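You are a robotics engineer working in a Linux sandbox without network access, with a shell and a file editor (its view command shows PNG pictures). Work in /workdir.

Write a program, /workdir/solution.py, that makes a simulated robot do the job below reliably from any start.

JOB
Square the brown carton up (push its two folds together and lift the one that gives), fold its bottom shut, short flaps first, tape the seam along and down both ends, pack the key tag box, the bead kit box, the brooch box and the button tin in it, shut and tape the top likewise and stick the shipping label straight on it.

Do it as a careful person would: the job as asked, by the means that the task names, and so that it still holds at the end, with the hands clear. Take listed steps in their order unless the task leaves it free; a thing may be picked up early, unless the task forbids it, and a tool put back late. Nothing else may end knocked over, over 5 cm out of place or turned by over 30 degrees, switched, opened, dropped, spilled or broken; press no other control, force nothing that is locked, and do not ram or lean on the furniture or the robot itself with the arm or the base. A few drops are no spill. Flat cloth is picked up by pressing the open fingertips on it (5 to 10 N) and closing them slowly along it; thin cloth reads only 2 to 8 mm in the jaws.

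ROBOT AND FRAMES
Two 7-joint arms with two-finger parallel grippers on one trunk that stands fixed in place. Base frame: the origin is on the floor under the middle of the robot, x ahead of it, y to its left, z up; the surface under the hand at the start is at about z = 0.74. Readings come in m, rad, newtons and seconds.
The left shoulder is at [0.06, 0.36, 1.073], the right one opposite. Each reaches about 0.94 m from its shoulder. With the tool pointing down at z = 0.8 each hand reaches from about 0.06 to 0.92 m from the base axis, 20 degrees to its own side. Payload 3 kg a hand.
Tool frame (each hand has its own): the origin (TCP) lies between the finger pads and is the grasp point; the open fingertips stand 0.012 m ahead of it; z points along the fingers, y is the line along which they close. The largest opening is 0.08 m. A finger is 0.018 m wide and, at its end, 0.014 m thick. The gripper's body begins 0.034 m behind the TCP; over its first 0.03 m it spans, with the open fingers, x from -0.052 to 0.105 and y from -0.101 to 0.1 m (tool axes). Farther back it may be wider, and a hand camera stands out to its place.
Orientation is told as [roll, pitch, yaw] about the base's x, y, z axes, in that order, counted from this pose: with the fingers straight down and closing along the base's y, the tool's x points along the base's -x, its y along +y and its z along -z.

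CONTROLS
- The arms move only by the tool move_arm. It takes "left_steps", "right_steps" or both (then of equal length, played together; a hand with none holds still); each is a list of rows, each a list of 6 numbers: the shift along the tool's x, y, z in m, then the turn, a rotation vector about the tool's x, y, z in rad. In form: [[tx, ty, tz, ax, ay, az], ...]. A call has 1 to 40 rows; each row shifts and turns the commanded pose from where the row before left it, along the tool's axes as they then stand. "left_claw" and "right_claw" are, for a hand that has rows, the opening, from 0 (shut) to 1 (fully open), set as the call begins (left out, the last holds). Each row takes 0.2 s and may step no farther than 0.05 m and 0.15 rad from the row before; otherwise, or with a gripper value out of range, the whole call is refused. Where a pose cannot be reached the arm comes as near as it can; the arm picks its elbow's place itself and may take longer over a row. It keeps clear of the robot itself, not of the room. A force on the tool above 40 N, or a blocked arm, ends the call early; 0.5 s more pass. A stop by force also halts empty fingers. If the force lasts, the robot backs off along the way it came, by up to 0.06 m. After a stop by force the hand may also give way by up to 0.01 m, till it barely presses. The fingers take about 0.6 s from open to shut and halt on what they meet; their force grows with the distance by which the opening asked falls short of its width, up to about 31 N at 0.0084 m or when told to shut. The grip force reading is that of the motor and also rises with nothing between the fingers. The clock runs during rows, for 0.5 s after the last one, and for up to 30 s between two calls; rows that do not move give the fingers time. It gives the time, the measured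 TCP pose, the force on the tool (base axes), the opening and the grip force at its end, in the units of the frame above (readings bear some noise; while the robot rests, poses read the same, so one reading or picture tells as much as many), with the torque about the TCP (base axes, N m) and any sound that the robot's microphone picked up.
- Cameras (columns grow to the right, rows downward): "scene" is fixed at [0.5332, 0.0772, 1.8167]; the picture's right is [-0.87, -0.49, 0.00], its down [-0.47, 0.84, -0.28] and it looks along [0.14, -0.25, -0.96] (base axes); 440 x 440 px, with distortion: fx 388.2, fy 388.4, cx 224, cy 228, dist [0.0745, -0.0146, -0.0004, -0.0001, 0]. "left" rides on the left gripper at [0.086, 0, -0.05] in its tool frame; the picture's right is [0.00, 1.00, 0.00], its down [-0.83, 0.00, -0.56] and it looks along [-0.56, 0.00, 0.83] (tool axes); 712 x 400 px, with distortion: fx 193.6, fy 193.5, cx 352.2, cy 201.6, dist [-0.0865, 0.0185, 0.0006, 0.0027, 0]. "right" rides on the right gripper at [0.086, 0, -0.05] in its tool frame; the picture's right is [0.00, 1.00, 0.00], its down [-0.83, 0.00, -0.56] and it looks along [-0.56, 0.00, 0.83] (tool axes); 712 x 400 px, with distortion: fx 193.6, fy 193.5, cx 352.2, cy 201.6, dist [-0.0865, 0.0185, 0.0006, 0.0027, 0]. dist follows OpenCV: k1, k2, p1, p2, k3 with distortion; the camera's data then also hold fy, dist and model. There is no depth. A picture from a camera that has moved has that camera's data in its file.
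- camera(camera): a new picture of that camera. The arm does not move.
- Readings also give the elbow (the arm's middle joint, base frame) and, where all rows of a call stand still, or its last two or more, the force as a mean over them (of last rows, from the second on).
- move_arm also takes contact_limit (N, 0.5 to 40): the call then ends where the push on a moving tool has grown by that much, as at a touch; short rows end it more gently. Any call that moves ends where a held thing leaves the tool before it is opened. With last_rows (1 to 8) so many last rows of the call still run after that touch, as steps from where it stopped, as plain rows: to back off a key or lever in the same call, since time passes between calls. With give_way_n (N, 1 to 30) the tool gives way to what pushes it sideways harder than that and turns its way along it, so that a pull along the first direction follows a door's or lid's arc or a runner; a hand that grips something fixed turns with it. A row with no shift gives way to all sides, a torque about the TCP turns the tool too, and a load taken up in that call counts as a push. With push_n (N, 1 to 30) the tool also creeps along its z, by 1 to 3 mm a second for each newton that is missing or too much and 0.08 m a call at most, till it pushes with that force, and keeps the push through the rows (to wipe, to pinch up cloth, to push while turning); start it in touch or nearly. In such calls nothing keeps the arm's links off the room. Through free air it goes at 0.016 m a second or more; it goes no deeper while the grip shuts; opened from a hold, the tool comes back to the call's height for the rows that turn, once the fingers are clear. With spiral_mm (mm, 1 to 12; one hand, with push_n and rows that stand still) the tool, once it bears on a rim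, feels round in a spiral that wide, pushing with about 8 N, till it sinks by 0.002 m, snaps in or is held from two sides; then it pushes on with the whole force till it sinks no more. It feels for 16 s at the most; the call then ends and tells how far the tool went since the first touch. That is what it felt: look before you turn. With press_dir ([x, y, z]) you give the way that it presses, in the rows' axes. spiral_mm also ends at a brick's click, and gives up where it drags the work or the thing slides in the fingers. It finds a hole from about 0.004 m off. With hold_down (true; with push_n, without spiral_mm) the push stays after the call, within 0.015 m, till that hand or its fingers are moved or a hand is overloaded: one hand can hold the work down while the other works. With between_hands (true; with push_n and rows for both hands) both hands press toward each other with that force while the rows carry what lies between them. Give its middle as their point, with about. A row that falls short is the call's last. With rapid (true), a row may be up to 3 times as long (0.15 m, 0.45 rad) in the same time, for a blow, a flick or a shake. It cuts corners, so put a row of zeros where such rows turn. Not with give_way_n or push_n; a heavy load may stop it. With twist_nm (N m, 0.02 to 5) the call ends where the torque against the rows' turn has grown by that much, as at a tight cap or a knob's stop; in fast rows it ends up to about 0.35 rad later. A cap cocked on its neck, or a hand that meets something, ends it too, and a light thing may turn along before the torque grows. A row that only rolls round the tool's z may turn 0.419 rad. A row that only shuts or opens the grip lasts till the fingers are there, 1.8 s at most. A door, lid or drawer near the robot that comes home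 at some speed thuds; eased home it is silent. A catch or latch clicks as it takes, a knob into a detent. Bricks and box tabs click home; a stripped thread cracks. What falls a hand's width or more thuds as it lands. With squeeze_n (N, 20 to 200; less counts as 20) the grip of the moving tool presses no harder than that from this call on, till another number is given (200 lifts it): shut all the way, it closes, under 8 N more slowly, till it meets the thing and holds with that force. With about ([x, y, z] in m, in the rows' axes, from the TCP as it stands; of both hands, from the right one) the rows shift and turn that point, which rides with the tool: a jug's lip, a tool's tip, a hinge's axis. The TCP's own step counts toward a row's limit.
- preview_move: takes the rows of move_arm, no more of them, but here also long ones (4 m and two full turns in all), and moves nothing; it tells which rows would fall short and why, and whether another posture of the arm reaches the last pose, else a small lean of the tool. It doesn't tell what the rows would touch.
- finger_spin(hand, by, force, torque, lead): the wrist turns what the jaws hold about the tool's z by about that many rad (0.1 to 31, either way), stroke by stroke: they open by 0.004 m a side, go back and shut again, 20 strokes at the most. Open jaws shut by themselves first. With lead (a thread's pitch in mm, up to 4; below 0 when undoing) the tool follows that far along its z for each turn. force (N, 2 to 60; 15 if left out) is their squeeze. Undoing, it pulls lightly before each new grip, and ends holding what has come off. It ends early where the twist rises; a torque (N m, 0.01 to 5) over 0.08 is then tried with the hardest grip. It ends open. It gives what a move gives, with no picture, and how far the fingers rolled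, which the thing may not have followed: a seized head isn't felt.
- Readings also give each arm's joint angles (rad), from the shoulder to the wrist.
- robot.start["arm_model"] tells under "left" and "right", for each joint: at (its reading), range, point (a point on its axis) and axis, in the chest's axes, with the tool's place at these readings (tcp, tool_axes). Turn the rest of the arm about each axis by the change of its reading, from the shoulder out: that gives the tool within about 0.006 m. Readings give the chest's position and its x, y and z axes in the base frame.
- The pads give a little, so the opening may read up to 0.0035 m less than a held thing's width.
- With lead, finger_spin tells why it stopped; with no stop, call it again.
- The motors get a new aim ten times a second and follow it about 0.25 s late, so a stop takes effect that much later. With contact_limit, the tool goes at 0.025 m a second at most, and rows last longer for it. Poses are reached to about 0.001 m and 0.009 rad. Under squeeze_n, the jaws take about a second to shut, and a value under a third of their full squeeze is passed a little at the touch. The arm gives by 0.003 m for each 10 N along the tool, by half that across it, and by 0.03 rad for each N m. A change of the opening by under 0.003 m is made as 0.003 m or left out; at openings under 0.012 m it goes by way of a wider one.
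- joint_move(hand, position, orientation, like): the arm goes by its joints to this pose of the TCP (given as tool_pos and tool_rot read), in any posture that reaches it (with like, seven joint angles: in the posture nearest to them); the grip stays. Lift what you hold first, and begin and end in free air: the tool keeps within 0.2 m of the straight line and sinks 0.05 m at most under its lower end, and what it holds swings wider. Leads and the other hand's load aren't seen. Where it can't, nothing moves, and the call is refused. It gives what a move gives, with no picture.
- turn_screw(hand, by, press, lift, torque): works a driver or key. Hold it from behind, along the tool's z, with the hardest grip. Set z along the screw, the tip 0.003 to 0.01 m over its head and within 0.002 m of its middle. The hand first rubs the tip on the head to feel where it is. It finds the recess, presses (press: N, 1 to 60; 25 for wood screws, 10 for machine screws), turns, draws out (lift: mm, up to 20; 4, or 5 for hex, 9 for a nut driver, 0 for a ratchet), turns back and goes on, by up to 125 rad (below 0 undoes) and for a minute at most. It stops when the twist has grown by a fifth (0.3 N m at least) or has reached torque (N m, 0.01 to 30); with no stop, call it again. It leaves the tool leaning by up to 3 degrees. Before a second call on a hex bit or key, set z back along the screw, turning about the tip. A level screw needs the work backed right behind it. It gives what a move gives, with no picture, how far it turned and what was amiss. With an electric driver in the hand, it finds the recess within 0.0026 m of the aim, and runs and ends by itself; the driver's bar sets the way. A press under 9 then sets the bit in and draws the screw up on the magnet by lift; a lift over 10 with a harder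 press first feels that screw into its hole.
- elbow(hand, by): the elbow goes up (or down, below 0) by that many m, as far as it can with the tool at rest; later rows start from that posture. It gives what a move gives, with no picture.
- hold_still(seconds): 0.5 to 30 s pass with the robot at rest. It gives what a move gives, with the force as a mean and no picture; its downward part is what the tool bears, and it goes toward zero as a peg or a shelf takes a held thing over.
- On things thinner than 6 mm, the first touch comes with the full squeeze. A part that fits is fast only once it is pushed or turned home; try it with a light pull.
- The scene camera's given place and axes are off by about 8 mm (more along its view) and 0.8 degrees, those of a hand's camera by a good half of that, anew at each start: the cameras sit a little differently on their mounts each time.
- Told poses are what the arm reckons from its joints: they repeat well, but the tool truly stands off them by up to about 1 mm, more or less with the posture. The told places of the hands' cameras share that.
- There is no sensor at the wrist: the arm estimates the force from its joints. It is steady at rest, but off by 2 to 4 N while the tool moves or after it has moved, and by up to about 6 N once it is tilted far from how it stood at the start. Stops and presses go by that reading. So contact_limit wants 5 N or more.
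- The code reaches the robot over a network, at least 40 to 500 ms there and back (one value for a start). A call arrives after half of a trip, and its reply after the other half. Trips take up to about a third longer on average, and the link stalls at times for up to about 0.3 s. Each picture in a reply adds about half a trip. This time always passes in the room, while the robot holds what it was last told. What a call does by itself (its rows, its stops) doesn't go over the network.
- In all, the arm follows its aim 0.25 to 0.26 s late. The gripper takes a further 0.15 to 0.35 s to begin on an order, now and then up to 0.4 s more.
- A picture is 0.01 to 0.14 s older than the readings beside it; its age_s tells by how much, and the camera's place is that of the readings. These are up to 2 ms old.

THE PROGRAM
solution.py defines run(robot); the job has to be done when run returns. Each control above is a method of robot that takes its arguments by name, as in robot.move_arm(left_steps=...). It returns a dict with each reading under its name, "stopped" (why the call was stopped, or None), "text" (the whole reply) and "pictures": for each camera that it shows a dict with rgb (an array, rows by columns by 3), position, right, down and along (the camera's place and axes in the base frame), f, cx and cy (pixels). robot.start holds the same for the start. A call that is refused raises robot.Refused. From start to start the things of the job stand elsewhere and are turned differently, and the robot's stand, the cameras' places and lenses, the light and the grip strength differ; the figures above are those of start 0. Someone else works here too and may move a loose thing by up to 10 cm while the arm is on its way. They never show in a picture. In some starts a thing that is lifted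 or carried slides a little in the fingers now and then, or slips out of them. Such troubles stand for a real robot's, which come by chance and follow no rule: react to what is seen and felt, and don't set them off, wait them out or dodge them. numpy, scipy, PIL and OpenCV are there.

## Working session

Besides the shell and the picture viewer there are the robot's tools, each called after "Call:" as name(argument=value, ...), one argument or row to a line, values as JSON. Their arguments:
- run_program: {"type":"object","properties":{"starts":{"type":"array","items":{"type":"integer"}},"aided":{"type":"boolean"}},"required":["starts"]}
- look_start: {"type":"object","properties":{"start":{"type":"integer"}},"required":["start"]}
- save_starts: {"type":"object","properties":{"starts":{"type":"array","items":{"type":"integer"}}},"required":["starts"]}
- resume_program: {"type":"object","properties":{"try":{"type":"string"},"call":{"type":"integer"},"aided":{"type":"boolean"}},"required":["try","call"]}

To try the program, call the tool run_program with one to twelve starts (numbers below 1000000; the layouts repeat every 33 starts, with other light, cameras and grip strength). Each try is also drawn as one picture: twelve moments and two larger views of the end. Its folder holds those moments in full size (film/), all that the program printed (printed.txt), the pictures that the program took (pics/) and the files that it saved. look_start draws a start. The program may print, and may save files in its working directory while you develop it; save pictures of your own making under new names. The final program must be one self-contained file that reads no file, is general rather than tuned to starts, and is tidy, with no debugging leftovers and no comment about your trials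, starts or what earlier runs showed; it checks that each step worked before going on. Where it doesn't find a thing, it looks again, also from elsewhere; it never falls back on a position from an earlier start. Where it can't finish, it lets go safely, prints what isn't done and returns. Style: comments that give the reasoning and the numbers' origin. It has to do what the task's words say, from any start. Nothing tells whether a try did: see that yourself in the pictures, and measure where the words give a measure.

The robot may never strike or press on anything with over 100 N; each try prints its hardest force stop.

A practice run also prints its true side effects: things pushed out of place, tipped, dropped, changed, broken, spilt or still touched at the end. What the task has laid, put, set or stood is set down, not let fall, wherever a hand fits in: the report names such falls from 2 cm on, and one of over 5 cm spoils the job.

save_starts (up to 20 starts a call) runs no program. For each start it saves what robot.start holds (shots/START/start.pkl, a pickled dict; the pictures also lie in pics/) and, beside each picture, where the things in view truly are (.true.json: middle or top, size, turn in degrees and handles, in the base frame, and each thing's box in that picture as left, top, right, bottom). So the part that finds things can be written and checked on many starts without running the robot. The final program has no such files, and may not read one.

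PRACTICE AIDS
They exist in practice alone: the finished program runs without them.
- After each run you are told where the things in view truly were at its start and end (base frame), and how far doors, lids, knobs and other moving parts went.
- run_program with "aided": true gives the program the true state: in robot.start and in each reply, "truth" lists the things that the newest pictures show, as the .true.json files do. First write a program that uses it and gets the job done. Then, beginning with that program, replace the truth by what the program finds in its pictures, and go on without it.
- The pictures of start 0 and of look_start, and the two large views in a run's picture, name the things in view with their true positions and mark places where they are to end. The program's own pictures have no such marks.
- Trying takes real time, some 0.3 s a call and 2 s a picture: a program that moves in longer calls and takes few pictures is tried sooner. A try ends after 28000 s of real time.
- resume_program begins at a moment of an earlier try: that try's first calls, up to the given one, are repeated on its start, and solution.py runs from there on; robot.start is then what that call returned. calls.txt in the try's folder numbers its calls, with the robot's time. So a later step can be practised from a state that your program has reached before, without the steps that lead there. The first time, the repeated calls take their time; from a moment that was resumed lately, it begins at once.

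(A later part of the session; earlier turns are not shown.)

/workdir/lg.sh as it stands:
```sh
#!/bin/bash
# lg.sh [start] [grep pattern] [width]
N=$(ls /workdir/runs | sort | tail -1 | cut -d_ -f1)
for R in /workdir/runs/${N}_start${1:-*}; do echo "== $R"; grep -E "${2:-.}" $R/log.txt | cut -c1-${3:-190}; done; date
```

```bash
cd /workdir && sed -n 1,290p src/e_job.py
```

```text
# ---------------------------------------------------------------- the job

# The hand's body just fits between the short flaps, so the goods go in a row across the middle, two high.
# For each: the grasp's offset and lean, which let the camera clear the near rim, then its y and its height.
PACKING = (('bead kit box', 0.029, 8, 0.03, 0.032), ('brooch box', 0, 12, -0.046, 0.035),
           ('key tag box', 0.027, 8, 0.022, 0.056), ('button tin', 0, 12, -0.049, 0.054))


class Job:

    def __init__(self, robot):
        self.robot, self.arms = robot, Arms(robot)
        self.mounts = {hand: np.zeros(6) for hand in HANDS}
        self.first_views = [View(hand, robot.start['pictures'][hand], self.mounts) for hand in HANDS]
        self.site = vec(0.62, -0.11)        # where both arms have most freedom for all that is done to the carton
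        self.box, self.flaps, self.bottom = None, np.zeros(4), 0

    def steps(self):
        return (('looking at the table', self.survey), ('making room', self.make_room),
                ('squaring the carton up', self.square_up), ('standing it bottom up', self.stand_up),
                ('folding the bottom', self.fold), ('taping the bottom', self.tape),
                ('turning it over', self.turn_over), ('packing', self.pack), ('folding the top', self.fold),
                ('taping the top', self.tape), ('labelling', self.stick_label))

    # ------------------------------------------------------------ looking and feeling

    def picture(self, hand):
        return View(hand, self.robot.camera(camera=hand)['pictures'][hand], self.mounts,
                    self.first_views[HANDS.index(hand)].table)

    def look(self, poses):
        # The hand that is over the carton leaves first.
        for hand in sorted(poses, key=lambda hand: np.linalg.norm(self.arms.aim[hand][:2, 3] - self.site)):
            self.arms.prepare(hand, [poses[hand]] * 2)
        self.arms.move(poses, opening={hand: 0.08 for hand in poses})
        return [self.picture(hand) for hand in poses]

    def retire(self, hand):
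        """Takes a hand out of the other one's way."""
        watching = view_pose(vec(*self.site, ON_FLAPS), 55 * OUTWARD[hand])
        self.arms.prepare(hand, [shifted(watching, (-0.08, -0.28 * OUTWARD[hand], 0))] * 2)

    def seek(self, name, find, hands, near):
        """Looks for a thing where it was last seen, and then from farther off and from other sides."""
        for azimuth, away in ((55, 0.42), (40, 0.56), (95, 0.5)):
            found = find(self.look({hand: view_pose(near[:3, 3], azimuth * OUTWARD[hand], away) for hand in hands}))
            if found is not None:
                return found
        raise Trouble('the %s is not to be seen' % name)

    def approach(self, name, find, place, plan, opening):
        """Brings the hands to the first poses of the paths plan(place), which are over the thing, and looks at
        it again from there. If it has been moved, begins anew. Gives the thing's place."""
        for _ in range(4):
            paths = plan(place)
            for hand, path in paths.items():
                self.arms.prepare(hand, path)
            self.arms.move({hand: path[0] for hand, path in paths.items()}, opening={hand: opening for hand in paths})
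            seen = find([self.picture(hand) for hand in paths])
            if seen is not None and distance(seen, place) < 0.012 and angle_between(seen, place) < 8:
                return seen
            place = self.seek(name, find, list(paths), place) if seen is None else seen
        raise Trouble('the %s does not stay in place' % name)

    def feel(self, hand, direction, force, give, reach):
        """Goes on in that direction till the hand pushes with `force`; `give` is how far it yields to a newton."""
        self.arms.move({hand: self.arms.aim[hand]}, dwell=1)
        free, gone = self.arms.force(hand), 0.
        for _ in range(20):
            missing = force - (free - self.arms.force(hand)) @ direction
            if abs(missing) < 1.5:
                return gone
            step = min(missing * give, 0.004)
            gone += step
            if gone > reach:
                break
            self.arms.move({hand: shifted(self.arms.aim[hand], step * direction)}, dwell=2)
        raise Trouble('the %s hand feels nothing where the carton should be' % hand)

    def see_box(self, views):
        found = find_carton(views, lambda box, skew: box, self.box, self.flaps, [self.bottom] * 4)
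        if found is None:
            return None
        self.box, _, self.flaps = found
        return self.box

    def measure_box(self):
        return self.seek('carton', self.see_box, HANDS, raised(self.box, 0.02))

    def see_flat(self, views):
        return find_flat(views, self.table)

    def survey(self):
        """Finds the things. The flat carton, seen from three sides by each hand, also shows how the cameras sit."""
        views = self.first_views[:]
        for x, away in ((0.65, 0.46), (0.58, 0.56)):
            for y, azimuth in ((0.3, 0), (0.05, 50), (0, 100)):
                views += self.look({hand: view_pose(vec(x, -0.15 - y * OUTWARD[hand], TABLE), azimuth * OUTWARD[hand], away)
                                    for hand in HANDS})
            self.table = find_table(views)
            self.flat = find_flat(views, self.table, calibrate=True)
            self.goods = {name: find_good(views, self.table, name) for name in GOODS}
            self.gun, self.label = find_gun(views, self.table), find_label(views, self.table)
            things = {'flat carton': self.flat, 'tape gun': self.gun, 'label': self.label, **self.goods}
            missing = [name for name, place in things.items() if place is None]
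            if not missing:
                break
        else:
            raise Trouble('not to be seen: ' + ', '.join(missing))
        columns = self.table[:, (GRID[0, :, 1] > -0.35) & (GRID[0, :, 1] < 0)]
        self.front = GRID[0, 0, 0] + CELL * np.median(columns.argmax(0))
        self.back = GRID[0, 0, 0] + CELL * np.percentile(columns.argmax(0) + columns.sum(0), 10)

    # ------------------------------------------------------------ making room

    def fixtures(self):
        """What has to stay where it is, as boxes: the feeder, the gun, and what stands at the back."""
        return [(self.label @ pose((0.014, 0, -0.04)), (0.071, 0.06, 0.04)),
                (self.gun @ pose((0.066, 0, 0)), (0.087, 0.0625, GUN_MIDDLE)),
                (self.gun @ pose((-0.0865, -0.0165, 0)), (0.0665, 0.012, 0.015)),
                (pose((self.back + 0.5, -0.3, 1)), (0.5, 0.35, 0.5))]

    def others(self, name):
        return self.fixtures() + [(place, GOODS[other][1]) for other, place in self.goods.items() if other != name]

    def make_room(self):
        work = work_points()

        def drawback(site):
            # The carton must stand on the table, and the left hand reaches 0.77 m with the fingers down.
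            lack = (self.front + 0.095 - site[0], np.linalg.norm(site - SHOULDER['left'][:2]) - 0.77,
                    0.012 - clearance(work + (*site, 0), self.fixtures()))
            return 10 * np.maximum(lack, 0).sum() + np.linalg.norm(site - self.site)
        self.site = min((vec(x, y) for x in sweep(0.5, 0.7, 0.01) for y in sweep(-0.22, 0.02, 0.01)), key=drawback)
        for _ in range(8):
            way = self.flat_way(self.flat)
            needed = np.vstack([work + (*self.site, 0)] + [flat_points(T) for T in densify(way, 0.03, 10)])
            in_the_way = [name for name, place in self.goods.items()
                          if clearance(needed, [(place, GOODS[name][1])]) < 0.025]
            if in_the_way:
                self.retire('right')
                self.put_aside(max(in_the_way, key=lambda name: self.grasps(name)[0][0]), needed)
            elif distance(self.flat, way[-1]) > 0.01 or angle_between(self.flat, way[-1]) > 4:
                self.drag()
            else:
                return
        raise Trouble('the flat carton does not come to its place')

    def flat_way(self, flat):
        """The shortest way to the site that keeps off the fixtures; it is turned at one place on the way."""
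        def drawback(way):
            lack = [0.015 - clearance(flat_points(T), self.fixtures()) for T in densify(way, 0.04, 15)]
            return 10 * np.maximum(lack, 0).sum() + sum(map(distance, way, way[1:]))
        places = [flat[:2, 3], self.site] + [(x, y) for x in self.front + sweep(0.09, 0.27, 0.03)
                                             for y in sweep(-0.28, 0, 0.035)]
        return min(([flat, level(*place, TABLE, heading(flat[:3, 0])), level(*place, TABLE, WORK_YAW),
                     level(*self.site, TABLE, WORK_YAW)] for place in places), key=drawback)

    def drag(self):
        """Both hands press on the flat carton with 10 N and take it along: they grip it better than the table."""
        def plan(flat):
            way = self.flat_way(flat)
            by = wrap(WORK_YAW - heading(flat[:3, 0]))
            first = np.clip(np.mean(DRAG_RANGE) - by / 2, *DRAG_RANGE)
            last = np.clip(first + by, *DRAG_RANGE)
            frames = [level(*T[:3, 3], yaw) for T, yaw in zip(way, (first, first, last, last))]
            frames = densify(frames if abs(last - first - by) < 1 else frames[:3], 0.05, 6)
            return {hand: [drag_pose(hand, frames[0], 0.11, 0.1), drag_pose(hand, frames[0], 0.11, 0.012)]
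                    + [drag_pose(hand, T, 0.11, -0.004) for T in frames] + [drag_pose(hand, frames[-1], 0.11, 0.05)]
                    for hand in HANDS}
        paths = plan(self.approach('flat carton', self.see_flat, self.flat, plan, 0.08))
        self.arms.move({hand: path[1] for hand, path in paths.items()}, opening={hand: 0 for hand in HANDS}, step=0.02)
        self.arms.move({hand: path[2] for hand, path in paths.items()}, step=0.005)
        self.arms.move({hand: path[3:] for hand, path in paths.items()}, step=0.015, spin=5)
        self.flat = self.seek('flat carton', self.see_flat, HANDS, level(*self.site, TABLE, 0))

    def grasps(self, name, choices=None):
        """Grasps on one of the goods, best first, each with its merit: room round the hand, and plainness."""
        half, rated = GOODS[name][1], []
        spins = range(0, 360, 30 if name == 'button tin' else 180)
        offsets = (0, 0.02, -0.02) if half[0] > 0.04 else (0,)
        choices = choices or [(offset, depth, lean, tilt) for offset in offsets for depth in (0.018, 0.012)
                              for lean in (0, 20, -20) for tilt in (0, 12, -12, 22, -22)]
        things = self.others(name) + ([] if self.flat is None else [(self.flat, (0.187, 0.126, 0.008))])
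        points = hand_points(2 * half[1] + 0.016)
        for spin in spins:
            for offset, depth, lean, tilt in choices:
                grasp = grasp_pose(name, spin, offset, depth, lean, tilt)
                tool = self.goods[name] @ grasp
                room = min(clearance(at(tool, points), things), at(tool, points)[:, 2].min() - TABLE, 0.008)
                awkward = abs(lean) / 20 + abs(tilt) / 8 + abs(offset) / 0.02 + abs(depth - 0.018) / 0.01 + tool[0, 0]
                rated.append((room - 0.0007 * awkward, grasp))
        return sorted(rated, key=lambda entry: -entry[0])

    def pick(self, name, choices, onward):
        """Takes one of the goods up with the left hand; onward(grasp) is the path that follows. Gives the grasp."""
        width, chosen = 2 * GOODS[name][1][1], []

        def find(views):
            found = find_good(views, self.table, name)
            if found is None:
                return None
            # Of the turns in which the thing looks the same, keep the one that it was known by.
            spin = wrap(heading(found[:3, 0]) - heading(self.goods[name][:3, 0]), 180) * (name != 'button tin')
            return level(*found[:3, 3], heading(self.goods[name][:3, 0]) + spin)

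        def plan(place):
            self.goods[name] = place
            for _, grasp in self.grasps(name, choices)[:40]:
                path = [raised(place @ grasp, 0.075), place @ grasp, raised(place @ grasp, 0.075)] + onward(grasp)
                if best_posture('left', [self.arms.overhead('left', path[0])] + path)[1] > 0.1:
                    chosen.append(grasp)
                    return {'left': path}
            raise Trouble('the %s is out of reach' % name)

        for _ in range(3):
            self.goods[name] = self.approach(name, find, self.goods[name], plan, 0.08)
            tool = self.goods[name] @ chosen[-1]
            self.arms.move({'left': raised(tool, 0.03)}, opening={'left': width + 0.016}, step=0.02)
            self.arms.move({'left': tool}, step=0.008)
            self.arms.grip({'left': 0}, squeeze_n=20)
            if abs(self.arms.width('left') - width) < 0.006:
                self.arms.move({'left': raised(tool, 0.075)}, step=0.02)
                return chosen[-1]
            self.arms.grip({'left': width + 0.016})
            self.arms.move({'left': raised(tool, 0.075)}, step=0.02)
        raise Trouble('the %s cannot be gripped' % name)

    def put_aside(self, name, needed):
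        """Sets one of the goods down at the nearest free place outside the room that the work needs."""
        half, others = GOODS[name][1], self.others(name)
        around = np.array([(x, y, 0) for x in sweep(-0.045, 0.045, 0.015) for y in sweep(-0.045, 0.045, 0.015)])

        def drawback(place):
            good = level(*place, TABLE + half[2], 0)
            cell = tuple(np.round((place + (0, 0.07) - GRID[0, 0]) / CELL).astype(int))
            lack = (0.035 - clearance(needed, [(good, half)]), 0.015 - clearance(at(good, around), others),
                    0.012 - clearance(at(good @ grasp_pose(name, 0, 0, 0.012), hand_points(0.08)), others),
                    0.1 * (not self.table[cell]))
            return 10 * np.maximum(lack, 0).sum() + np.linalg.norm(place - self.goods[name][:2, 3])
        place = min((vec(x, y) for x in sweep(self.front + 0.06, 0.78, 0.02) for y in sweep(0.1, 0.44, 0.02)), key=drawback)

        def goal(grasp):
            return min((level(*place, TABLE + half[2], yaw) for yaw in range(0, 360, 30 if name == 'button tin' else 180)),
                       key=lambda good: (good @ grasp)[0, 0])
        grasp = self.pick(name, None, lambda grasp: [raised(goal(grasp) @ grasp, 0.075), goal(grasp) @ grasp])
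        tool = goal(grasp) @ grasp
        self.arms.move({'left': [raised(tool, 0.075), raised(tool, 0.02)]}, step=0.03)
        self.arms.move({'left': tool}, step=0.007)
        self.arms.grip({'left': 2 * half[1] + 0.016})
        self.arms.move({'left': raised(tool, 0.075)}, step=0.02)
        self.goods[name] = goal(grasp)

    # ------------------------------------------------------------ the carton

    def square_up(self):
        def plan(flat):
            stages = [fold_poses(flat, angle, 0.003) for angle in range(0, 136, 5)]
            return {hand: [raised(fold_poses(flat, 0, -0.012)[hand], 0.1)] + together(stages)[hand][:count]
                    for hand, count in (('left', 22), ('right', 28))}
        flat = self.approach('flat carton', self.see_flat, self.flat, plan, 0.08)
        move, across = self.arms.move, flat[:3, 0]

        def lifted(press):
            poses = fold_poses(flat, 0, press)
            return {**poses, 'left': shifted(poses['left'], UP * 0.04 + across * 0.002)}

        def opened(angle, rise=0.):
            return fold_poses(flat, angle, max(0.004, 0.017 - 0.0825 * (1 - cosd(angle))), rise)

        def right_alone(angles, press, down):
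            return {'right': [fold_poses(flat, angle, press, down=down)['right'] for angle in angles]}

        move({hand: raised(T, 0.03) for hand, T in fold_poses(flat, 0, -0.012).items()},
             opening={hand: 0.04 for hand in HANDS}, step=0.02)
        move(fold_poses(flat, 0, -0.012), step=0.012)
        move(fold_poses(flat, 0, 0.007), step=0.004)
        # Lifting the left fold by 0.04 m while the folds are pushed together makes the tube spring open.
        move(lifted(0.007), step=0.006)
        move(lifted(0.017), step=0.003)
        move(together([opened(14, 10), opened(18, 5), opened(22)]), step=0.006)
        move(together([opened(angle) for angle in range(25, 71, 5)]), step=0.01, spin=3)
        move(together([fold_poses(flat, angle, 0.006, down=0.003) for angle in range(75, 106, 5)]), step=0.006)
        # The creases spring back, so the right hand goes on alone to 137 degrees; then the tube rests square.
        move(right_alone([105], 0.006, 0.005), step=0.003)
        left = self.arms.aim['left']
        move({'left': [shifted(left, 0.02 * (UP - across)), shifted(left, 0.15 * UP - 0.13 * across)]}, step=0.02)
        move(right_alone(range(110, 131, 5), 0.002, 0.005), step=0.008)
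```

```bash
cd /workdir && sed -n 290,560p src/e_job.py
```

```text
        move(right_alone(range(110, 131, 5), 0.002, 0.005), step=0.008)
        move(right_alone((135, 137), 0.002, 0.004), step=0.004)
        move(right_alone(range(130, 79, -5), 0, 0.003), step=0.012)
        move({'right': shifted(self.arms.aim['right'], 0.03 * across + 0.06 * UP)}, step=0.01)
        self.flat, self.box = None, self.measure_tube(flat)

    def measure_tube(self, guess):
        """The frame of the carton that lies on its side."""
        def lying(floor, skew):
            return rolled(raised(floor, CARD / 2 + (SIDE - CARD / 2) * cosd(skew)), 90)

        def find(views):
            return find_carton(views, lying, guess, [self.bottom * 0] * 4, [self.bottom] * 4)
        floor, skew, _ = self.seek('carton', find, HANDS, raised(guess, SIDE))
        if abs(skew) > 20:
            raise Trouble('the carton does not stay square')
        return lying(floor, 0)

    def roll(self, box, goal, along):
        """Clamps the box by its ends, gives it a quarter turn in the air and sets it down at `goal`."""
        paths = {}
        for hand in HANDS:
            choices = roll_paths(hand, box, goal, along)
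            paths[hand] = choices[self.arms.easiest(hand, choices)]
            self.arms.prepare(hand, paths[hand])

        def go(part, **options):
            self.arms.move({hand: path[part] for hand, path in paths.items()}, **options)
        go(0, opening={hand: 0.035 for hand in HANDS})
        go(1, step=0.006)
        go(slice(2, -2), step=0.02, spin=5)
        go(slice(-2, None), step=0.008)
        self.arms.move({hand: shifted(path[-1], 0.15 * UP + 0.02 * OUTWARD[hand] * goal[:3, 0]) for hand, path in paths.items()})

    def stand_up(self):
        goal = level(*self.site, ON_FLAPS, WORK_YAW)
        self.roll(self.box, goal, 0.02)
        self.box = goal
        self.measure_box()

    def turn_over(self):
        self.spin(WORK_YAW - heading(self.box[:3, 0]))
        floor = level(*self.site, TABLE, WORK_YAW)
        self.roll(rolled(self.box, 180), rolled(raised(floor, SIDE + 0.002), 90), -0.02)
        self.bottom, self.flaps, self.box = 90, np.zeros(4), level(*self.site, ON_BOTTOM, WORK_YAW)
        self.roll(self.measure_tube(floor), raised(self.box, 0.003), 0.035)
        self.measure_box()

    def fold(self):
        for flaps in (('right', 'left'), ('far', 'near')):
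            self.retire('left')
            self.arms.prepare('right', [flap_pose(self.box, flap, angle) for flap in flaps for angle in (0, 90, 0)])
            for flap in flaps:
                self.stroke(flap)
                if FLAPS[flap][0]:
                    self.crease(flap)
                self.flaps[list(FLAPS).index(flap)] = 88 if FLAPS[flap][0] else 45
            self.measure_box()

    def stroke(self, flap):
        """Presses on a flap's edge and takes it round till it lies level. It springs half of the way back."""
        path = [flap_pose(self.box, flap, angle) for angle in sweep(self.flaps[list(FLAPS).index(flap)], 90, 6)]
        move, over = self.arms.move, raised(path[0], 0.02)
        move({'right': raised(self.arms.aim['right'], max(0, over[2, 3] - self.arms.aim['right'][2, 3]))})
        move({'right': over}, opening={'right': 0 if FLAPS[flap][0] else 0.05})
        move({'right': path[0]}, step=0.01)
        move({'right': path[1:]}, step=0.012)
        move({'right': path[-3:4:-2]}, step=0.02)

    def crease(self, flap):
        """Bends a short flap far into the box and pinches its crease, so that it stays down under the long ones."""
        def on_face(angles):
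            return {'right': [flap_pose(self.box, flap, angle, *((0.042, 0.029) if angle <= 90 else (0.028, 0.015)))
                              for angle in angles]}
        move = self.arms.move
        move(on_face([30]), opening={'right': 0.03})
        move(on_face([*sweep(36, 90, 9), 100, 110, 120]), step=0.012)
        try:
            move({'right': raised(flap_pose(self.box, flap, 90, 0.0033), -0.0165)}, opening={'right': 0.012})
        except Slipped:
            pass        # the flap passes between the fingers, which feels like a thing that is lost
        self.robot.hold_still(seconds=5)
        move(on_face([120]), opening={'right': 0.03}, dwell=1)
        move(on_face([100, 80, 60]), step=0.02)

    def spin(self, by):
        """Slides the box round between both hands. They take it by its ends or its sides, as their range allows."""
        for _ in range(6):
            if abs(by) < 4:
                return
            yaw = heading(self.box[:3, 0])
            first = wrap(yaw - np.mean(SPIN_RANGE) + 5 * np.sign(by), 90) + np.mean(SPIN_RANGE) - 5 * np.sign(by)
            reach = SIDE if round((first - yaw) / 90) % 2 else END
            part = np.clip(first + by, *SPIN_RANGE) - first
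            way = [level(*(self.box[:2, 3] + share * (self.site - self.box[:2, 3])), self.box[2, 3], first + share * part)
                   for share in sweep(0, 1, 6 / abs(part))]

            def both(frames, beyond, height=0.):
                return {hand: [raised(spin_pose(hand, frame, reach + beyond), height) for frame in frames] for hand in HANDS}
            for hand in HANDS:
                self.arms.prepare(hand, both(way[:1], 0.04, 0.1)[hand] + both(way, 0)[hand])
            self.arms.move(both(way[:1], 0.01, 0.07), opening={hand: 0.06 for hand in HANDS})
            self.arms.move(both(way[:1], 0.01), step=0.012)
            self.arms.move(both(way[:1], -0.005), step=0.005)
            self.arms.move(both(way, -0.005), step=0.02, spin=6)
            self.arms.move(both(way[-1:], 0.01), step=0.01)
            self.arms.move(both(way[-1:], 0.015, 0.07), step=0.015)
            # The box's x stays toward the right hand, so a half turn swaps the flaps' names.
            self.box = level(*way[-1][:3, 3], wrap(yaw + part + 90, 180) - 90)
            if abs(wrap(yaw + part + 90)) > 90:
                self.flaps = self.flaps[[1, 0, 3, 2]]
            by -= part + wrap(heading(self.measure_box()[:3, 0]) - yaw - part, 180)
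        raise Trouble('the carton does not turn')

    # ------------------------------------------------------------ tape

    def tape(self):
        """The wrist can't take the gun round both corners, so each half is taped from its own end, overlapping."""
        for half_turn in (0, -180):
            self.spin(TAPE_YAW - heading(self.box[:3, 0]) + half_turn)
            self.retire('left')
            way = self.take_gun()
            self.arms.prepare('left', [hold_pose(self.box, 0.08), hold_pose(self.box, 0)])
            self.arms.move({'left': hold_pose(self.box, 0.07)}, opening={'left': 0.08})
            self.arms.move({'left': hold_pose(self.box, -0.007)}, step=0.008)
            self.run_tape()
            self.arms.move({'left': hold_pose(self.box, 0.07)}, step=0.015)
            self.retire('left')
            self.put_gun(way)
            self.flaps = vec(90, 90, 90, 90)
            self.measure_box()

    def take_gun(self):
        """Takes the gun up and brings it over the box's end. Gives the way that it came by."""
        work, chosen = [gun @ GUN_GRIP for gun in tape_way(self.box)], []

        def plan(gun):
            tool = gun @ GUN_GRIP
            ways = [[raised(tool, 0.27), level(0.7, -0.45, 1.08, heading(gun[:3, 0]) + by) @ GUN_GRIP,
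                     raised(work[0], max(0, 1.05 - work[0][2, 3]))] for by in (-70, 0, 60)]
            paths = [[raised(tool, 0.17), tool] + way + work + way[::-1] + [tool] for way in ways]
            best = self.arms.easiest('right', paths)
            chosen.append(ways[best])
            return {'right': paths[best]}
        self.gun = self.approach('tape gun', lambda views: find_gun(views, self.table), self.gun, plan, 0.08)
        tool = self.gun @ GUN_GRIP
        self.arms.move({'right': raised(tool, 0.06)}, opening={'right': 0.05})
        self.arms.move({'right': tool}, step=0.012)
        self.arms.grip({'right': 0}, squeeze_n=200)
        if abs(self.arms.width('right') - 0.022) > 0.004:
            raise Trouble('the tape gun is not in the hand')
        self.arms.move({'right': raised(tool, 0.03)}, step=0.01)
        self.arms.move({'right': chosen[-1]}, step=0.03, spin=6)
        return chosen[-1]

    def run_tape(self):
        way, along, move = [gun @ GUN_GRIP for gun in tape_way(self.box)], self.box[:3, 0], self.arms.move
        move({'right': way[:2]}, step=0.02)
        self.feel('right', -along, 7, 0.0007, 0.03)
        move({'right': raised(self.arms.aim['right'], 0.047)}, step=0.005)
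        move({'right': way[2:5]}, step=0.012, spin=5)
        self.feel('right', -UP, 8, 0.0004, 0.02)
        move({'right': shifted(self.arms.aim['right'], -along * (END + 0.003))}, step=0.008)
        move({'right': [raised(self.arms.aim['right'], 0.02), way[-1]]}, step=0.015)

    def put_gun(self, way):
        tool = self.gun @ GUN_GRIP
        self.arms.move({'right': way[::-1]}, step=0.03, spin=6)
        self.arms.move({'right': raised(tool, 0.02)}, step=0.02)
        self.arms.move({'right': tool}, step=0.005)
        self.arms.grip({'right': 0.05})
        self.arms.move({'right': raised(tool, 0.15)}, step=0.02)

    # ------------------------------------------------------------ packing

    def bend_near_flap(self, path, there, opening, dwell):
        """The left hand takes the near flap along path[:there] and lets it go along the rest, while the right
        hand holds the box by pressing on the far flap's edge."""
        self.retire('left')
        self.arms.prepare('right', [brace_pose(self.box, 0.03), brace_pose(self.box, 0)])
        self.arms.move({'right': [brace_pose(self.box, 0.03), brace_pose(self.box, 0.004)]}, opening={'right': 0.05}, step=0.02)
        self.feel('right', -UP, 15, 0.0004, 0.02)
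        self.arms.prepare('left', path)
        self.arms.move({'left': path[0]}, opening={'left': opening}, step=0.03)
        self.arms.move({'left': path[1:there]}, step=0.012, dwell=dwell)
        self.arms.move({'left': path[there:]}, step=0.015)
        self.retire('left')
        self.arms.move({'right': brace_pose(self.box, 0.04)}, step=0.015)

    def pack(self):
        # Bent to 125 degrees outward, the near flap rests about 70 degrees open.
        out = [opening_pose(self.box, angle) for angle in sweep(self.flaps[3], -125, 7)]
        self.bend_near_flap([raised(out[0], 0.025)] + out + out[:-9:-1] + [raised(out[-8], 0.05)], len(out) + 1, 0.04, 25)
        self.flaps[3] = -70
        self.measure_box()
        for name, *how in PACKING:
            self.put_in(name, *how)
        angles = sweep(self.flaps[3] - 30, 50, 10)
        path = ([raised(raising_pose(self.box, angles[0], 0.11), 0.12), raising_pose(self.box, angles[0], 0.11)]
                + [raising_pose(self.box, angle) for angle in angles])
        self.bend_near_flap(path + [raising_pose(self.box, angle) for angle in sweep(50, -35, 10)]
                            + [raising_pose(self.box, -35, 0.13)], len(path), 0, 0)
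        self.flaps[3] = -10
        self.measure_box()

    def put_in(self, name, offset, lean, y, height):
        def way_in(grasp):
            # It goes down 0.015 m short of the far wall, whose flap stands upright.
            tools = [packing_pose(self.box, *place) for place in
                     ((min(y, 0.012), 0.24), (min(y, 0.012), 0.2), (min(y, 0.012), height + 0.004), (y, height))]
            return [min((tool @ level(0, 0, 0, spin) @ grasp for spin in range(0, 360, 30 if name == 'button tin' else 180)),
                        key=lambda T: T[:3, 0] @ self.box[:3, 1]) for tool in tools]
        self.retire('right')
        grasp = self.pick(name, [(offset, 0.012, lean, 0)], lambda grasp: way_in(grasp))
        del self.goods[name]
        way = way_in(grasp)
        self.arms.move({'left': [raised(self.arms.aim['left'], way[0][2, 3] - self.arms.aim['left'][2, 3])] + way[:2]}, step=0.03)
        self.arms.move({'left': way[2:]}, step=0.01, contact_limit=8)
        self.arms.grip({'left': 2 * GOODS[name][1][1] + 0.014})
        self.arms.move({'left': [raised(self.arms.aim['left'], 0.015), raised(way[2], 0.015), way[1]]}, step=0.015)
        self.measure_box()

    # ------------------------------------------------------------ the label

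    def stick_label(self):
        goal, chosen = self.box @ pose((0, -0.03, TOP)), []

        def laying(side):
            # The label hangs at 50 degrees. Its free end is set down first, and the rest follows on an arc round it.
            arc = [(LABEL[0] - 0.096 * cosd(angle), 0.096 * sind(angle), 42) for angle in (50, 42, 34, 26)]
            path = [pinch_pose(goal, *stage, side) for stage in arc + [(-0.034, 0.028, 48), (-0.036, 0.019, 55)]]
            return [raised(path[0], 0.06), raised(path[0], 0.01)] + path

        def peeling(label, side):
            return [pinch_pose(label, x, z, 42, side) for x, z in
                    ((-0.09, 0.05), (-0.06, 0.013), (-0.038, 0.01), (-0.035, 0.02), (-0.02, 0.06), (-0.02, 0.14))]

        def plan(label):
            over = view_pose(label[:3, 3], heading(label[:3, 0]), 0.24, 5)
            paths = [[over] + peeling(label, side) + laying(side) for side in (1, -1)]
            best = self.arms.easiest('left', paths)
            chosen.append((1, -1)[best])
            return {'left': paths[best]}
        self.retire('right')
        self.label = self.approach('label', lambda views: find_label(views, self.table), self.label, plan, 0.08)
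        move, peel, lay = self.arms.move, peeling(self.label, chosen[-1]), laying(chosen[-1])
        move({'left': [raised(peel[0], 0.08), peel[0]]}, opening={'left': 0.05})
        move({'left': peel[1:3]}, step=0.006)
        self.arms.grip({'left': 0}, squeeze_n=200)
        move({'left': peel[3:]}, step=0.006)
        self.arms.prepare('right', [rub_pose(goal, 0.16, 0.06), rub_pose(goal, 0.04, 0), rub_pose(goal, -0.05, 0)])
        move({'right': rub_pose(goal, 0.16, 0.06)}, opening={'right': 0.04})
        move({'left': lay[:2]}, step=0.02)
        move({'left': lay[2:]}, step=0.005)
        move({'right': [rub_pose(goal, 0.04, 0.03), rub_pose(goal, 0.04, 0.005)]}, step=0.012)
        height = 0.005 - self.feel('right', -UP, 7, 0.0004, 0.02)
        self.arms.grip({'left': 0.012})
        move({'left': pinch_pose(goal, -0.07, 0.02, 55, chosen[-1])}, step=0.004)
        move({'left': pinch_pose(goal, -0.15, 0.1, 55, chosen[-1])}, step=0.015)
        self.retire('left')
        move({'right': [rub_pose(goal, 0.04, 0.012)] + [rub_pose(goal, x, z) for x in sweep(0.02, -0.048, 0.018) + 0
                                                        for z in (0.012, height, height, 0.012)]}, step=0.006)
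        self.retire('right')


def run(robot):
    job = Job(robot)
    for name, step in job.steps():
        step()
```

```bash
cd /workdir && cat dev/hooks.py dev/drive.py kk.py tmp/c2.py tmp/c4.py v.py lay.py; ls runs | tail -8; ls runs/093_start0 runs/093_start0/pics
```

```text
import pickle, json, time
LOG=open('log.txt','a')
def fmt(x):
    if isinstance(x,np.ndarray): return '['+' '.join(('%.4f'%v).rstrip('0').rstrip('.') for v in x.ravel())+']'
    if isinstance(x,float): return '%.4g'%x
    return str(x)
def log(*a):
    print(*[fmt(x) for x in a],file=LOG); LOG.flush()
class Proxy:
    """logs each call"""
    def __init__(s,robot,base=0):
        s.r=robot; s.start=robot.start; s.Refused=robot.Refused; s.n=base; s.truth={}; s.fresh=[]; s.note(robot.start); s.quiet=False
    def note(s,r):
        if r.get('truth') is not None:
            s.fresh=[t['name'].replace('brown carton ','') for t in r['truth']]
            for n,t in zip(s.fresh,r['truth']): s.truth[n]=t
    def __getattr__(s,name):
        def f(**kw):
            try: r=getattr(s.r,name)(**kw)
            except s.Refused as e:
                log('  REFUSED',name,str(e)[:200]); s.n+=1; raise
            s.n+=1
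            if name=='camera': s.note(r); return r
            if name=='preview_move': return r
            hs=[h for h in HANDS if h+'_steps' in kw or kw.get('hand')==h]
            out='#%d t%.0f %s'%(s.n,r['time_s'],'' if name=='move_arm' else name)
            for h in hs:
                out+=' %s %s F%s w%.4f'%(h[0].upper(),fmt(np.round(r[h+'_tool_pos'],3)),fmt(np.round(r[h+'_contact_force'],1)),r[h+'_width'])
                if name=='joint_move': out+=' q'+fmt(np.round(r[h+'_joint angles'],2))
            extra=[l for l in r['text'].split('\n') if l and not l.startswith(('time_s','left','right','chest','stops so far'))]
            log(out,('>> '+' | '.join(extra)[:200]) if extra else '')
            return r
        return f
    def tell(s,c='scene',tag=''):
        s.camera(camera=c); T=s.truth; out=[]
        for n in s.fresh:
            if 'now' in T[n]: out.append('%s=%.0f'%(''.join(w[0] for w in n.split()),T[n]['now']))
        out.sort()
        for n in ('brown carton','red tape gun'):
            if n in s.fresh: out.append('%s %s yaw %s tilt %s'%(n.split()[-1],T[n]['centre'],T[n]['yaw'],T[n]['tilt']))
        log('  TRUTH#%d'%s.n,tag,' '.join(out))
import base64, zlib, traceback, sys
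P=None; RECORD=[]; SUP=[0]; USE_TRUTH=True
def _wrapfit():
    global fit
    f=fit
    def g(*a,**k):
        r=f(*a,**k); SUP[0]=r[1]; return r
    fit=g
_wrapfit()
_picture=Job.picture
def picture(self,hand):
    v=_picture(self,hand); v.n=P.n; v.truth={n:P.truth[n] for n in P.fresh}; return v
Job.picture=picture
def seen_truth(views):
    T={}
    for v in views: T.update(getattr(v,'truth',{}))
    return T
def record(name,views,args,res):
    RECORD.append(dict(name=name,pics=[(getattr(v,'n',0),v.hand) for v in views],mounts={h:m.copy() for h,m in views[0].mounts.items()},tables={v.hand:v.table for v in views},args=args,res=res,truth=seen_truth(views)))
    pickle.dump(RECORD,open('record.pkl','wb'))
def errtext(F,c,yaw,per):
    if F is None: return 'NONE s%.2f'%SUP[0]
    return 'e %.1f %.1f %.1f s%.2f'%(*(1000*(F[:2,3]-np.array(c[:2]))),wrap(heading(F[:3,0])-yaw,per),SUP[0])
def rigid(fname,truthof):
    f=globals()[fname]
    def g(views,table,*a,**k):
        F=f(views,table,*a,**k); t=truthof(seen_truth(views),*a); record(fname,views,(a,k),F)
        log('  SEE#%d'%P.n,fname[5:],*a,'at',None if F is None else np.round(np.r_[F[:2,3],heading(F[:3,0])],3),errtext(F,*t) if t else 's%.2f'%SUP[0])
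        return F
    globals()[fname]=g
def t_flat(T):
    if 'brown carton' in T: t=T['brown carton']; return at(level(*t['centre'],t['yaw']),(0.075,0,0)),t['yaw'],360
def t_named(n,add=0,per=360):
    return lambda T:(T[n]['centre'],T[n]['yaw']+add,per) if n in T else None
rigid('find_flat',t_flat); rigid('find_gun',t_named('red tape gun')); rigid('find_label',t_named('shipping label',90))
rigid('find_good',lambda T,n:t_named(n,90*('brooch' in n),180 if 'tin' not in n else 1e-3)(T))
def t_box(T,guess):
    c={n:np.array(T[n]['centre']) for n in ('brown carton','back wall','left wall','right wall') if n in T}
    if 'brown carton' in c and 'back wall' in c: m=(c['brown carton']+c['back wall'])/2
    elif 'left wall' in c and 'right wall' in c: m=(c['left wall']+c['right wall'])/2
    else: return None
    u=np.array(T['back wall']['pivot'])-c['back wall'] if 'back wall' in T else turn(UP,T['brown carton']['yaw'])[:,0] if 'brown carton' in T else c['right wall']-c['left wall']
    g=heading(guess[:3,0]); B=level(*m,g+wrap(heading(u)-g,180)); fl={}
    for n,t in T.items():
        if n.endswith('flap'):
            p=at(inv(B),t['pivot'])
            if p[2]>0.03: fl[max(FLAPS,key=lambda f:np.dot(FLAPS[f],p[:2]/(END,SIDE)))]=t['now']
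    walls=[T[n]['now'] for n in ('left wall','back wall','right wall') if n in T]
    return B,[fl.get(f,np.nan) for f in FLAPS],walls
_find_carton=find_carton
def find_carton(views,frame_of,guess,upper,lower):
    res=_find_carton(views,frame_of,guess,upper,lower); t=t_box(seen_truth(views),guess); lying=frame_of(guess,0)[2,2]<0.5
    record('find_carton',views,(lying,guess,np.array(upper),lower),res)
    out='NONE s%.2f'%SUP[0] if res is None else 'at %s skew %.0f flaps %s'%(fmt(np.round(np.r_[res[0][:2,3],heading(res[0][:3,0])],3)),res[1],fmt(np.round(res[2])))
    if t:
        B,fl,walls=t; out+=' '+errtext(None if res is None else res[0],B[:3,3],heading(B[:3,0]),180)+' true z%.3f %s walls %s'%(B[2,3],fmt(np.round(fl)),fmt(np.round(walls)))
        if USE_TRUTH:
            good=level(*B[:2,3],guess[2,3],heading(B[:3,0]))
            if res is None or distance(res[0],good)>0.004 or angle_between(res[0],good)>3: out+=' USED TRUTH'; res=(good,0,np.array(upper,float))
            if not lying: res=(res[0],res[1],np.where(np.isfinite(fl),fl,upper))
    elif res is not None: out+=' s%.2f'%SUP[0]
    log('  SEE#%d'%P.n,'tube' if lying else 'box',out)
    return res
def save_state(job,k):
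    d={n:v for n,v in job.__dict__.items() if n not in ('robot','arms','first_views')}
    pickle.dump(dict(job=d,tables=[v.table for v in job.first_views],aim=job.arms.aim,now={k:v for k,v in job.arms.now.items() if k not in('pictures','truth')},n=P.n,step=k),open('state_%02d.pkl'%k,'wb'))
def run(robot):
    global P
    S=pickle.loads(zlib.decompress(base64.b64decode(STATE))) if STATE else None
    P=Proxy(robot,S['n'] if S else 0)
    if S:
        job=Job.__new__(Job); job.__dict__.update(S['job']); job.robot=P; P.start=S['now']; job.arms=Arms(P); job.arms.aim=S['aim']
        job.first_views=[type('V',(),dict(table=t)) for t in S['tables']]
    else: job=Job(P)
    for k,(name,step) in enumerate(job.steps()):
        if S and k<S['step'] or k>LAST: continue
        save_state(job,k); log('STEP',k,name,'call',P.n,'t%.0f'%job.arms.now['time_s'],'site',job.site)
        try: step()
        except Exception as e:
            log('FAILED',name,repr(e)[:200],' < '.join('%s:%d'%(f.name,f.lineno) for f in traceback.extract_tb(e.__traceback__)[::-1][:5])); print('FAILED',name,repr(e)[:150])
            for c in ('scene','left','right'): P.tell(c)
            return
        if k==0: log('  mounts',*[np.round(m*(1e3,1e3,1e3,57.3,57.3,57.3),2) for m in job.mounts.values()],'front %.3f back %.3f'%(job.front,job.back))
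    save_state(job,min(k,LAST)+1); log('DONE t%.0f'%job.arms.now['time_s'])
import os,glob; os.chdir('/workdir/tmp')
for f in sorted(glob.glob('/workdir/src/[a-z]_*.py')): exec(compile(open(f).read(),f,'exec'))
np.set_printoptions(precision=3,suppress=True,linewidth=170)
def show(h,q,path,every=4):
    tr=list(follow(h,q,path))
    for Q,P,F in tr[::every]+tr[-1:]: print(Q[0],'E',P[0,3],'W',P[0,4],'%.2f@%d'%(F.min(),F.argmin()+1))
exec(open('/workdir/kk.py').read())
import pickle,json,sys,time
sys.path.insert(0,'/workdir'); from lay import truth,carton
from PIL import Image
_loc=located; sup=[0]
_bf=best_fit
def best_fit(*a):
    r=_bf(*a); sup[0]=r[1]; return r
ims=[]
def err(F,c,yaw,per):
    return 'NONE s%.2f'%sup[0] if F is None else '%.0f %.0f %.0f s%.2f'%(*(1000*(F[:2,3]-c[:2])),wrap(heading(F[:3,0])-yaw,per),sup[0])
for i in map(int,sys.argv[1:]):
    S=pickle.load(open(f'/workdir/shots/{i}/start.pkl','rb')); T=truth(i); t0=time.time()
    mounts={h:np.zeros(6) for h in HANDS}; V=[View(h,S['pictures'][h],mounts) for h in HANDS]
    c,y=carton(T); C=level(*c,0.75,y)@pose((0.075,0,0)); tab=find_table(V); ims.append(tab[::-1,::-1].astype(np.uint8)*255)
    out='%d flat '%i+err(find_flat(V[1:],tab),C[:3,3],y,360)
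    for name in GOODS:
        F=find_good(V[:1],tab,name)
        if name in T: out+='|'+name[:3]+' '+err(F,T[name]['centre'],T[name]['yaw']+90*('bro' in name),180 if 'tin' not in name else 1)
    F=find_label(V[:1],tab); t=T['shipping label']; out+='|lab '+err(F,t['centre'],t['yaw']+90,360)
    F=find_gun(V[1:],tab); t=T.get('red tape gun'); out+='|gun '+(err(F,t['centre'],t['yaw'],360) if t else 'none' if F is None else '%.0f'%heading(F[:3,0]))
    print(out)
ims+=[ims[0]*0]*(-len(ims)%6); Image.fromarray(np.vstack([np.hstack(ims[i:i+6]) for i in range(0,len(ims),6)])).save('a.png')
exec(open('/workdir/kk.py').read())
import pickle,sys
sys.path.insert(0,'/workdir'); from lay import truth,carton
from PIL import Image
def overlay(v,ev,solids,pad=15,scale=4):
    uv=v.pixels(np.vstack(solids)); x0,y0=np.maximum(uv.min(0).astype(int)-pad,0); x1,y1=uv.max(0).astype(int)+pad
    b=cv2.applyColorMap(np.clip(ev*200,0,255).astype(np.uint8),cv2.COLORMAP_TURBO)[y0:y1,x0:x1,::-1]
    b=cv2.resize(b,None,fx=scale,fy=scale,interpolation=0)
    for p in v.pixels(v.outline(solids)[0]@np.vstack(solids)): cv2.circle(b,tuple(((p+0.5-(x0,y0))*scale).astype(int)),2,(255,255,255),-1)
    return b
def sheet(ims,cols,name='a.png'):
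    h=max(i.shape[0] for i in ims); w=max(i.shape[1] for i in ims); o=np.zeros((h*((len(ims)+cols-1)//cols),w*cols,3),np.uint8)
    for k,i in enumerate(ims): o[h*(k//cols):h*(k//cols)+i.shape[0],w*(k%cols):w*(k%cols)+i.shape[1]]=i
    Image.fromarray(o).save(name)
if __name__=='__main__':
  ims=[]
  for i in (7,9):
    S=pickle.load(open(f'/workdir/shots/{i}/start.pkl','rb')); T=truth(i)
    mounts={h:np.zeros(6) for h in HANDS}; V=[View(h,S['pictures'][h],mounts) for h in HANDS]
    t=T['red tape gun']; ims.append(overlay(V[1],1.3*V[1].toward('red','orange'),gun_shape(level(*t['centre'][:2],TABLE+GUN_MIDDLE,t['yaw'])),scale=2)); print(t)
    t=T['shipping label']; s=ndimage.grey_closing(V[0].light,3)
    ims.append(overlay(V[0],(s/ndimage.maximum_filter(s,15)-0.33)/0.67,[block(level(*t['centre'],t['yaw']+90),0,(*LABEL,0.0002))]))
    tab=find_table(V); ims.append(np.dstack([tab*120,share_of(V[:1],['green'],0.76)*255,share_of(V[:1],['black'],0.815)*255])[::-1,::-1].astype(np.uint8).repeat(2,0).repeat(2,1))
  sheet(ims,3)
import sys, numpy as np
from PIL import Image, ImageDraw
# usage: v.py out cols scale file[:x0,y0,x1,y1][:r180] ...
out,cols,scale=sys.argv[1],int(sys.argv[2]),float(sys.argv[3])
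ims=[]
for f in sys.argv[4:]:
    p=f.split(':'); im=Image.open(p[0]).convert('RGB')
    for q in p[1:]:
        if q[0]=='r': im=im.rotate(int(q[1:]),expand=True)
        else: im=im.crop(tuple(map(int,q.split(','))))
    im=im.resize((int(im.width*scale),int(im.height*scale)),Image.LANCZOS)
    ImageDraw.Draw(im).text((3,3),p[0].split('/')[-1],fill='yellow')
    ims.append(im)
w=max(i.width for i in ims);h=max(i.height for i in ims)
o=Image.new('RGB',(w*cols,h*((len(ims)+cols-1)//cols)))
for k,i in enumerate(ims): o.paste(i,(w*(k%cols),h*(k//cols)))
o.save(out)
import json,pickle,sys,numpy as np,cv2
def truth(i):
    T={}
    for c in ('scene','left','right'):
        for t in json.load(open(f'/workdir/shots/{i}/pics/000_{c}.true.json'))['things']: T[t['name'].replace('brown carton ','')]=t
    return T
def carton(T):
    if 'brown carton' in T: t=T['brown carton']; return np.array(t['centre'][:2]),t['yaw']
    t=T['inside']; y=t['yaw']; a=np.radians(y); return np.array(t['top'][:2])+0.045*np.array([-np.sin(a),np.cos(a)]),y
def rect(c,yaw,x0,x1,y0,y1):
    a=np.radians(yaw); R=np.array([[np.cos(a),-np.sin(a)],[np.sin(a),np.cos(a)]])
    return np.array([(x0,y0),(x1,y0),(x1,y1),(x0,y1)])@R.T+np.array(c[:2])
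if __name__=='__main__':
    exec(open('/workdir/kt.py').read())
    ims=[]; res=0.0046
    for i in range(33):
        T=truth(i)
        v=loadview(f'shots/{i}/pics/000_scene.png')
        im=v.plan(pose((0,0,TABLE),Rz(-90)),(-0.42,0.78),(0.3,1.15),res)[::-1].copy(); H=im.shape[0]
        px=lambda P:np.c_[(-P[:,1]+0.42)/res,H-1-(P[:,0]-0.3)/res].round().astype(np.int32)
        c,y=carton(T); cv2.polylines(im,[px(rect(c,y,-0.111,0.261,-0.1255,0.1255))],1,(255,160,0),1)
        for n in ('key tag box','bead kit box','brooch box','button tin','label feeder'):
            if n in T:
                t=T[n]; s=t['size']; cv2.polylines(im,[px(rect(t['centre'],t['yaw'],-s[0]/2,s[0]/2,-s[1]/2,s[1]/2))],1,(255,255,255) if 'feed' in n else (0,255,0),1)
        if 'red tape gun' in T:
            t=T['red tape gun']; cv2.polylines(im,[px(rect(t['centre'],t['yaw'],-0.153,-0.02,-0.03,-0.004)),px(rect(t['centre'],t['yaw'],-0.02,0.153,-0.062,0.062))],1,(255,0,0),1)
        else: print('no gun',i)
        for x in (0.4,0.6,0.8,1.0): im[int(H-1-(x-0.3)/res),::4]=255
        for y in (-0.6,-0.4,-0.2,0,0.2): im[::4,int((-y+0.42)/res)]=255 if y else (255,255,0)
        cv2.putText(im,str(i),(3,16),0,0.6,(255,0,0),2); ims.append(im)
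    ims+=[ims[0]*0]*3
    save('a.png',np.vstack([np.hstack(ims[i:i+6]) for i in range(0,36,6)]))
089_start15
090_start15
091_start15
092_start15
093_start0
093_start13
093_start4
093_start9
runs/093_start0:
calls.txt
film
film.png
log.txt
pics
printed.txt
record.pkl
solution.py
state_00.pkl
state_01.pkl

runs/093_start0/pics:
000_left.json
000_left.png
000_right.json
000_right.png
000_scene.json
000_scene.png
005_left.json
005_left.png
006_right.json
006_right.png
013_left.json
013_left.png
014_right.json
014_right.png
020_left.json
020_left.png
021_right.json
021_right.png
027_left.json
027_left.png
031_left.json
031_left.png
035_left.json
035_left.png
039_left.json
039_left.png
043_left.json
043_left.png
047_left.json
047_left.png
051_left.json
051_left.png
055_left.json
055_left.png
056_scene.json
056_scene.png
057_left.json
057_left.png
058_right.json
058_right.png
```

```bash
cd /workdir && ./lg.sh 0 "SEE|STEP|FAIL" 170; ./lg.sh 9 "SEE|STEP|FAIL" 170; python3 v.py tmp/a.png 2 1 runs/093_start0/pics/027_left.png runs/093_start0/pics/031_left.png runs/093_start9/pics/036_left.png runs/093_start9/pics/039_left.png 2>&1 | tail -1; ls runs/093_start9/pics/*.png | xargs -n1 basename | tr '\n' ' '
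```

```text
== /workdir/runs/093_start0
STEP 0 looking at the table call 0 t0 site [0.62 -0.11]
  SEE#18 flat at [0.674 -0.259 -70.645] e 0.9 -0.4 0.4 s0.76
  SEE#18 good bead kit box at [0.616 -0.005 81.141] e 1.3 0.1 0.1 s0.67
  SEE#18 good brooch box at [0.769 0.012 38.208] e 2.0 1.3 0.2 s0.81
  SEE#18 good key tag box at [0.738 0.197 86.766] e 1.9 1.0 -0.2 s0.87
  SEE#18 good button tin at [0.625 0.092 -2.602] e 1.1 1.0 -0.0 s0.89
  SEE#18 gun at [0.768 -0.566 -2.497] e 1.4 -0.5 1.5 s0.68
  SEE#18 label at [0.887 0.009 24.508] e 0.6 0.5 -0.5 s0.70
STEP 1 making room call 18 t23 site [0.62 -0.11]
  SEE#22 good button tin at None NONE s0.44
  SEE#25 good button tin at [0.625 0.092 -0.156] e 1.2 0.8 0.0 s1.00
  SEE#28 good button tin at None NONE s0.42
  SEE#31 good button tin at [0.625 0.092 -0.26] e 1.0 0.9 -0.0 s1.00
  SEE#34 good button tin at None NONE s0.42
  SEE#37 good button tin at [0.626 0.091 -0.125] e 1.7 0.5 -0.0 s1.00
  SEE#40 good button tin at None NONE s0.44
  SEE#43 good button tin at [0.625 0.093 -0.164] e 0.6 2.1 0.0 s1.00
FAILED making room Trouble('the button tin does not stay in place') approach:893 < pick:1047 < put_aside:1076 < make_room:972 < run:1505
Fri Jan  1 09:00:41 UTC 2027
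== /workdir/runs/093_start9
STEP 0 looking at the table call 0 t0 site [0.62 -0.11]
  SEE#18 flat at [0.696 -0.151 16.147] e 1.8 0.4 -0.9 s0.83
  SEE#18 good bead kit box at [0.542 0.169 -41.892] e 1.7 3.4 0.1 s0.91
  SEE#18 good brooch box at [0.698 0.135 20.764] e 4.0 3.0 0.8 s0.78
  SEE#18 good key tag box at [0.609 0.352 84.403] e 2.1 5.5 0.4 s0.90
  SEE#18 good button tin at [0.499 -0.016 -2] e 0.9 1.1 -0.0 s0.94
  SEE#18 gun at [0.639 -0.468 16.398] e -2.2 0.4 0.4 s0.63
  SEE#18 label at [0.783 0.134 -4.417] e 2.4 2.7 -0.4 s0.75
STEP 1 making room call 18 t29 site [0.62 -0.11]
  SEE#23 good button tin at [0.501 -0.014 -1.373] e 2.7 2.6 0.0 s0.58
  SEE#36 good bead kit box at [0.524 0.185 -42.35] e -16.2 18.9 -0.3 s0.43
  SEE#39 good bead kit box at None NONE s0.37
  SEE#42 good bead kit box at [0.543 0.166 -41.275] e 3.0 0.0 0.7 s1.00
  SEE#46 good bead kit box at [0.524 0.184 -42.034] e -16.3 18.5 -0.0 s0.44
  SEE#49 good bead kit box at None NONE s0.36
  SEE#52 good bead kit box at [0.543 0.166 -41.549] e 2.8 0.3 0.5 s1.00
FAILED making room Trouble('the bead kit box does not stay in place') approach:893 < pick:1047 < put_aside:1076 < make_room:972 < run:1505
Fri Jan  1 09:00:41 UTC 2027
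FileNotFoundError: [Errno 2] No such file or directory: 'runs/093_start9/pics/036_left.png'
000_left.png 000_right.png 000_scene.png 005_left.png 006_right.png 014_left.png 015_right.png 021_left.png 022_right.png 029_left.png 046_left.png 050_left.png 054_left.png 059_left.png 063_left.png 067_left.png 068_scene.png 069_left.png 070_right.png 
```

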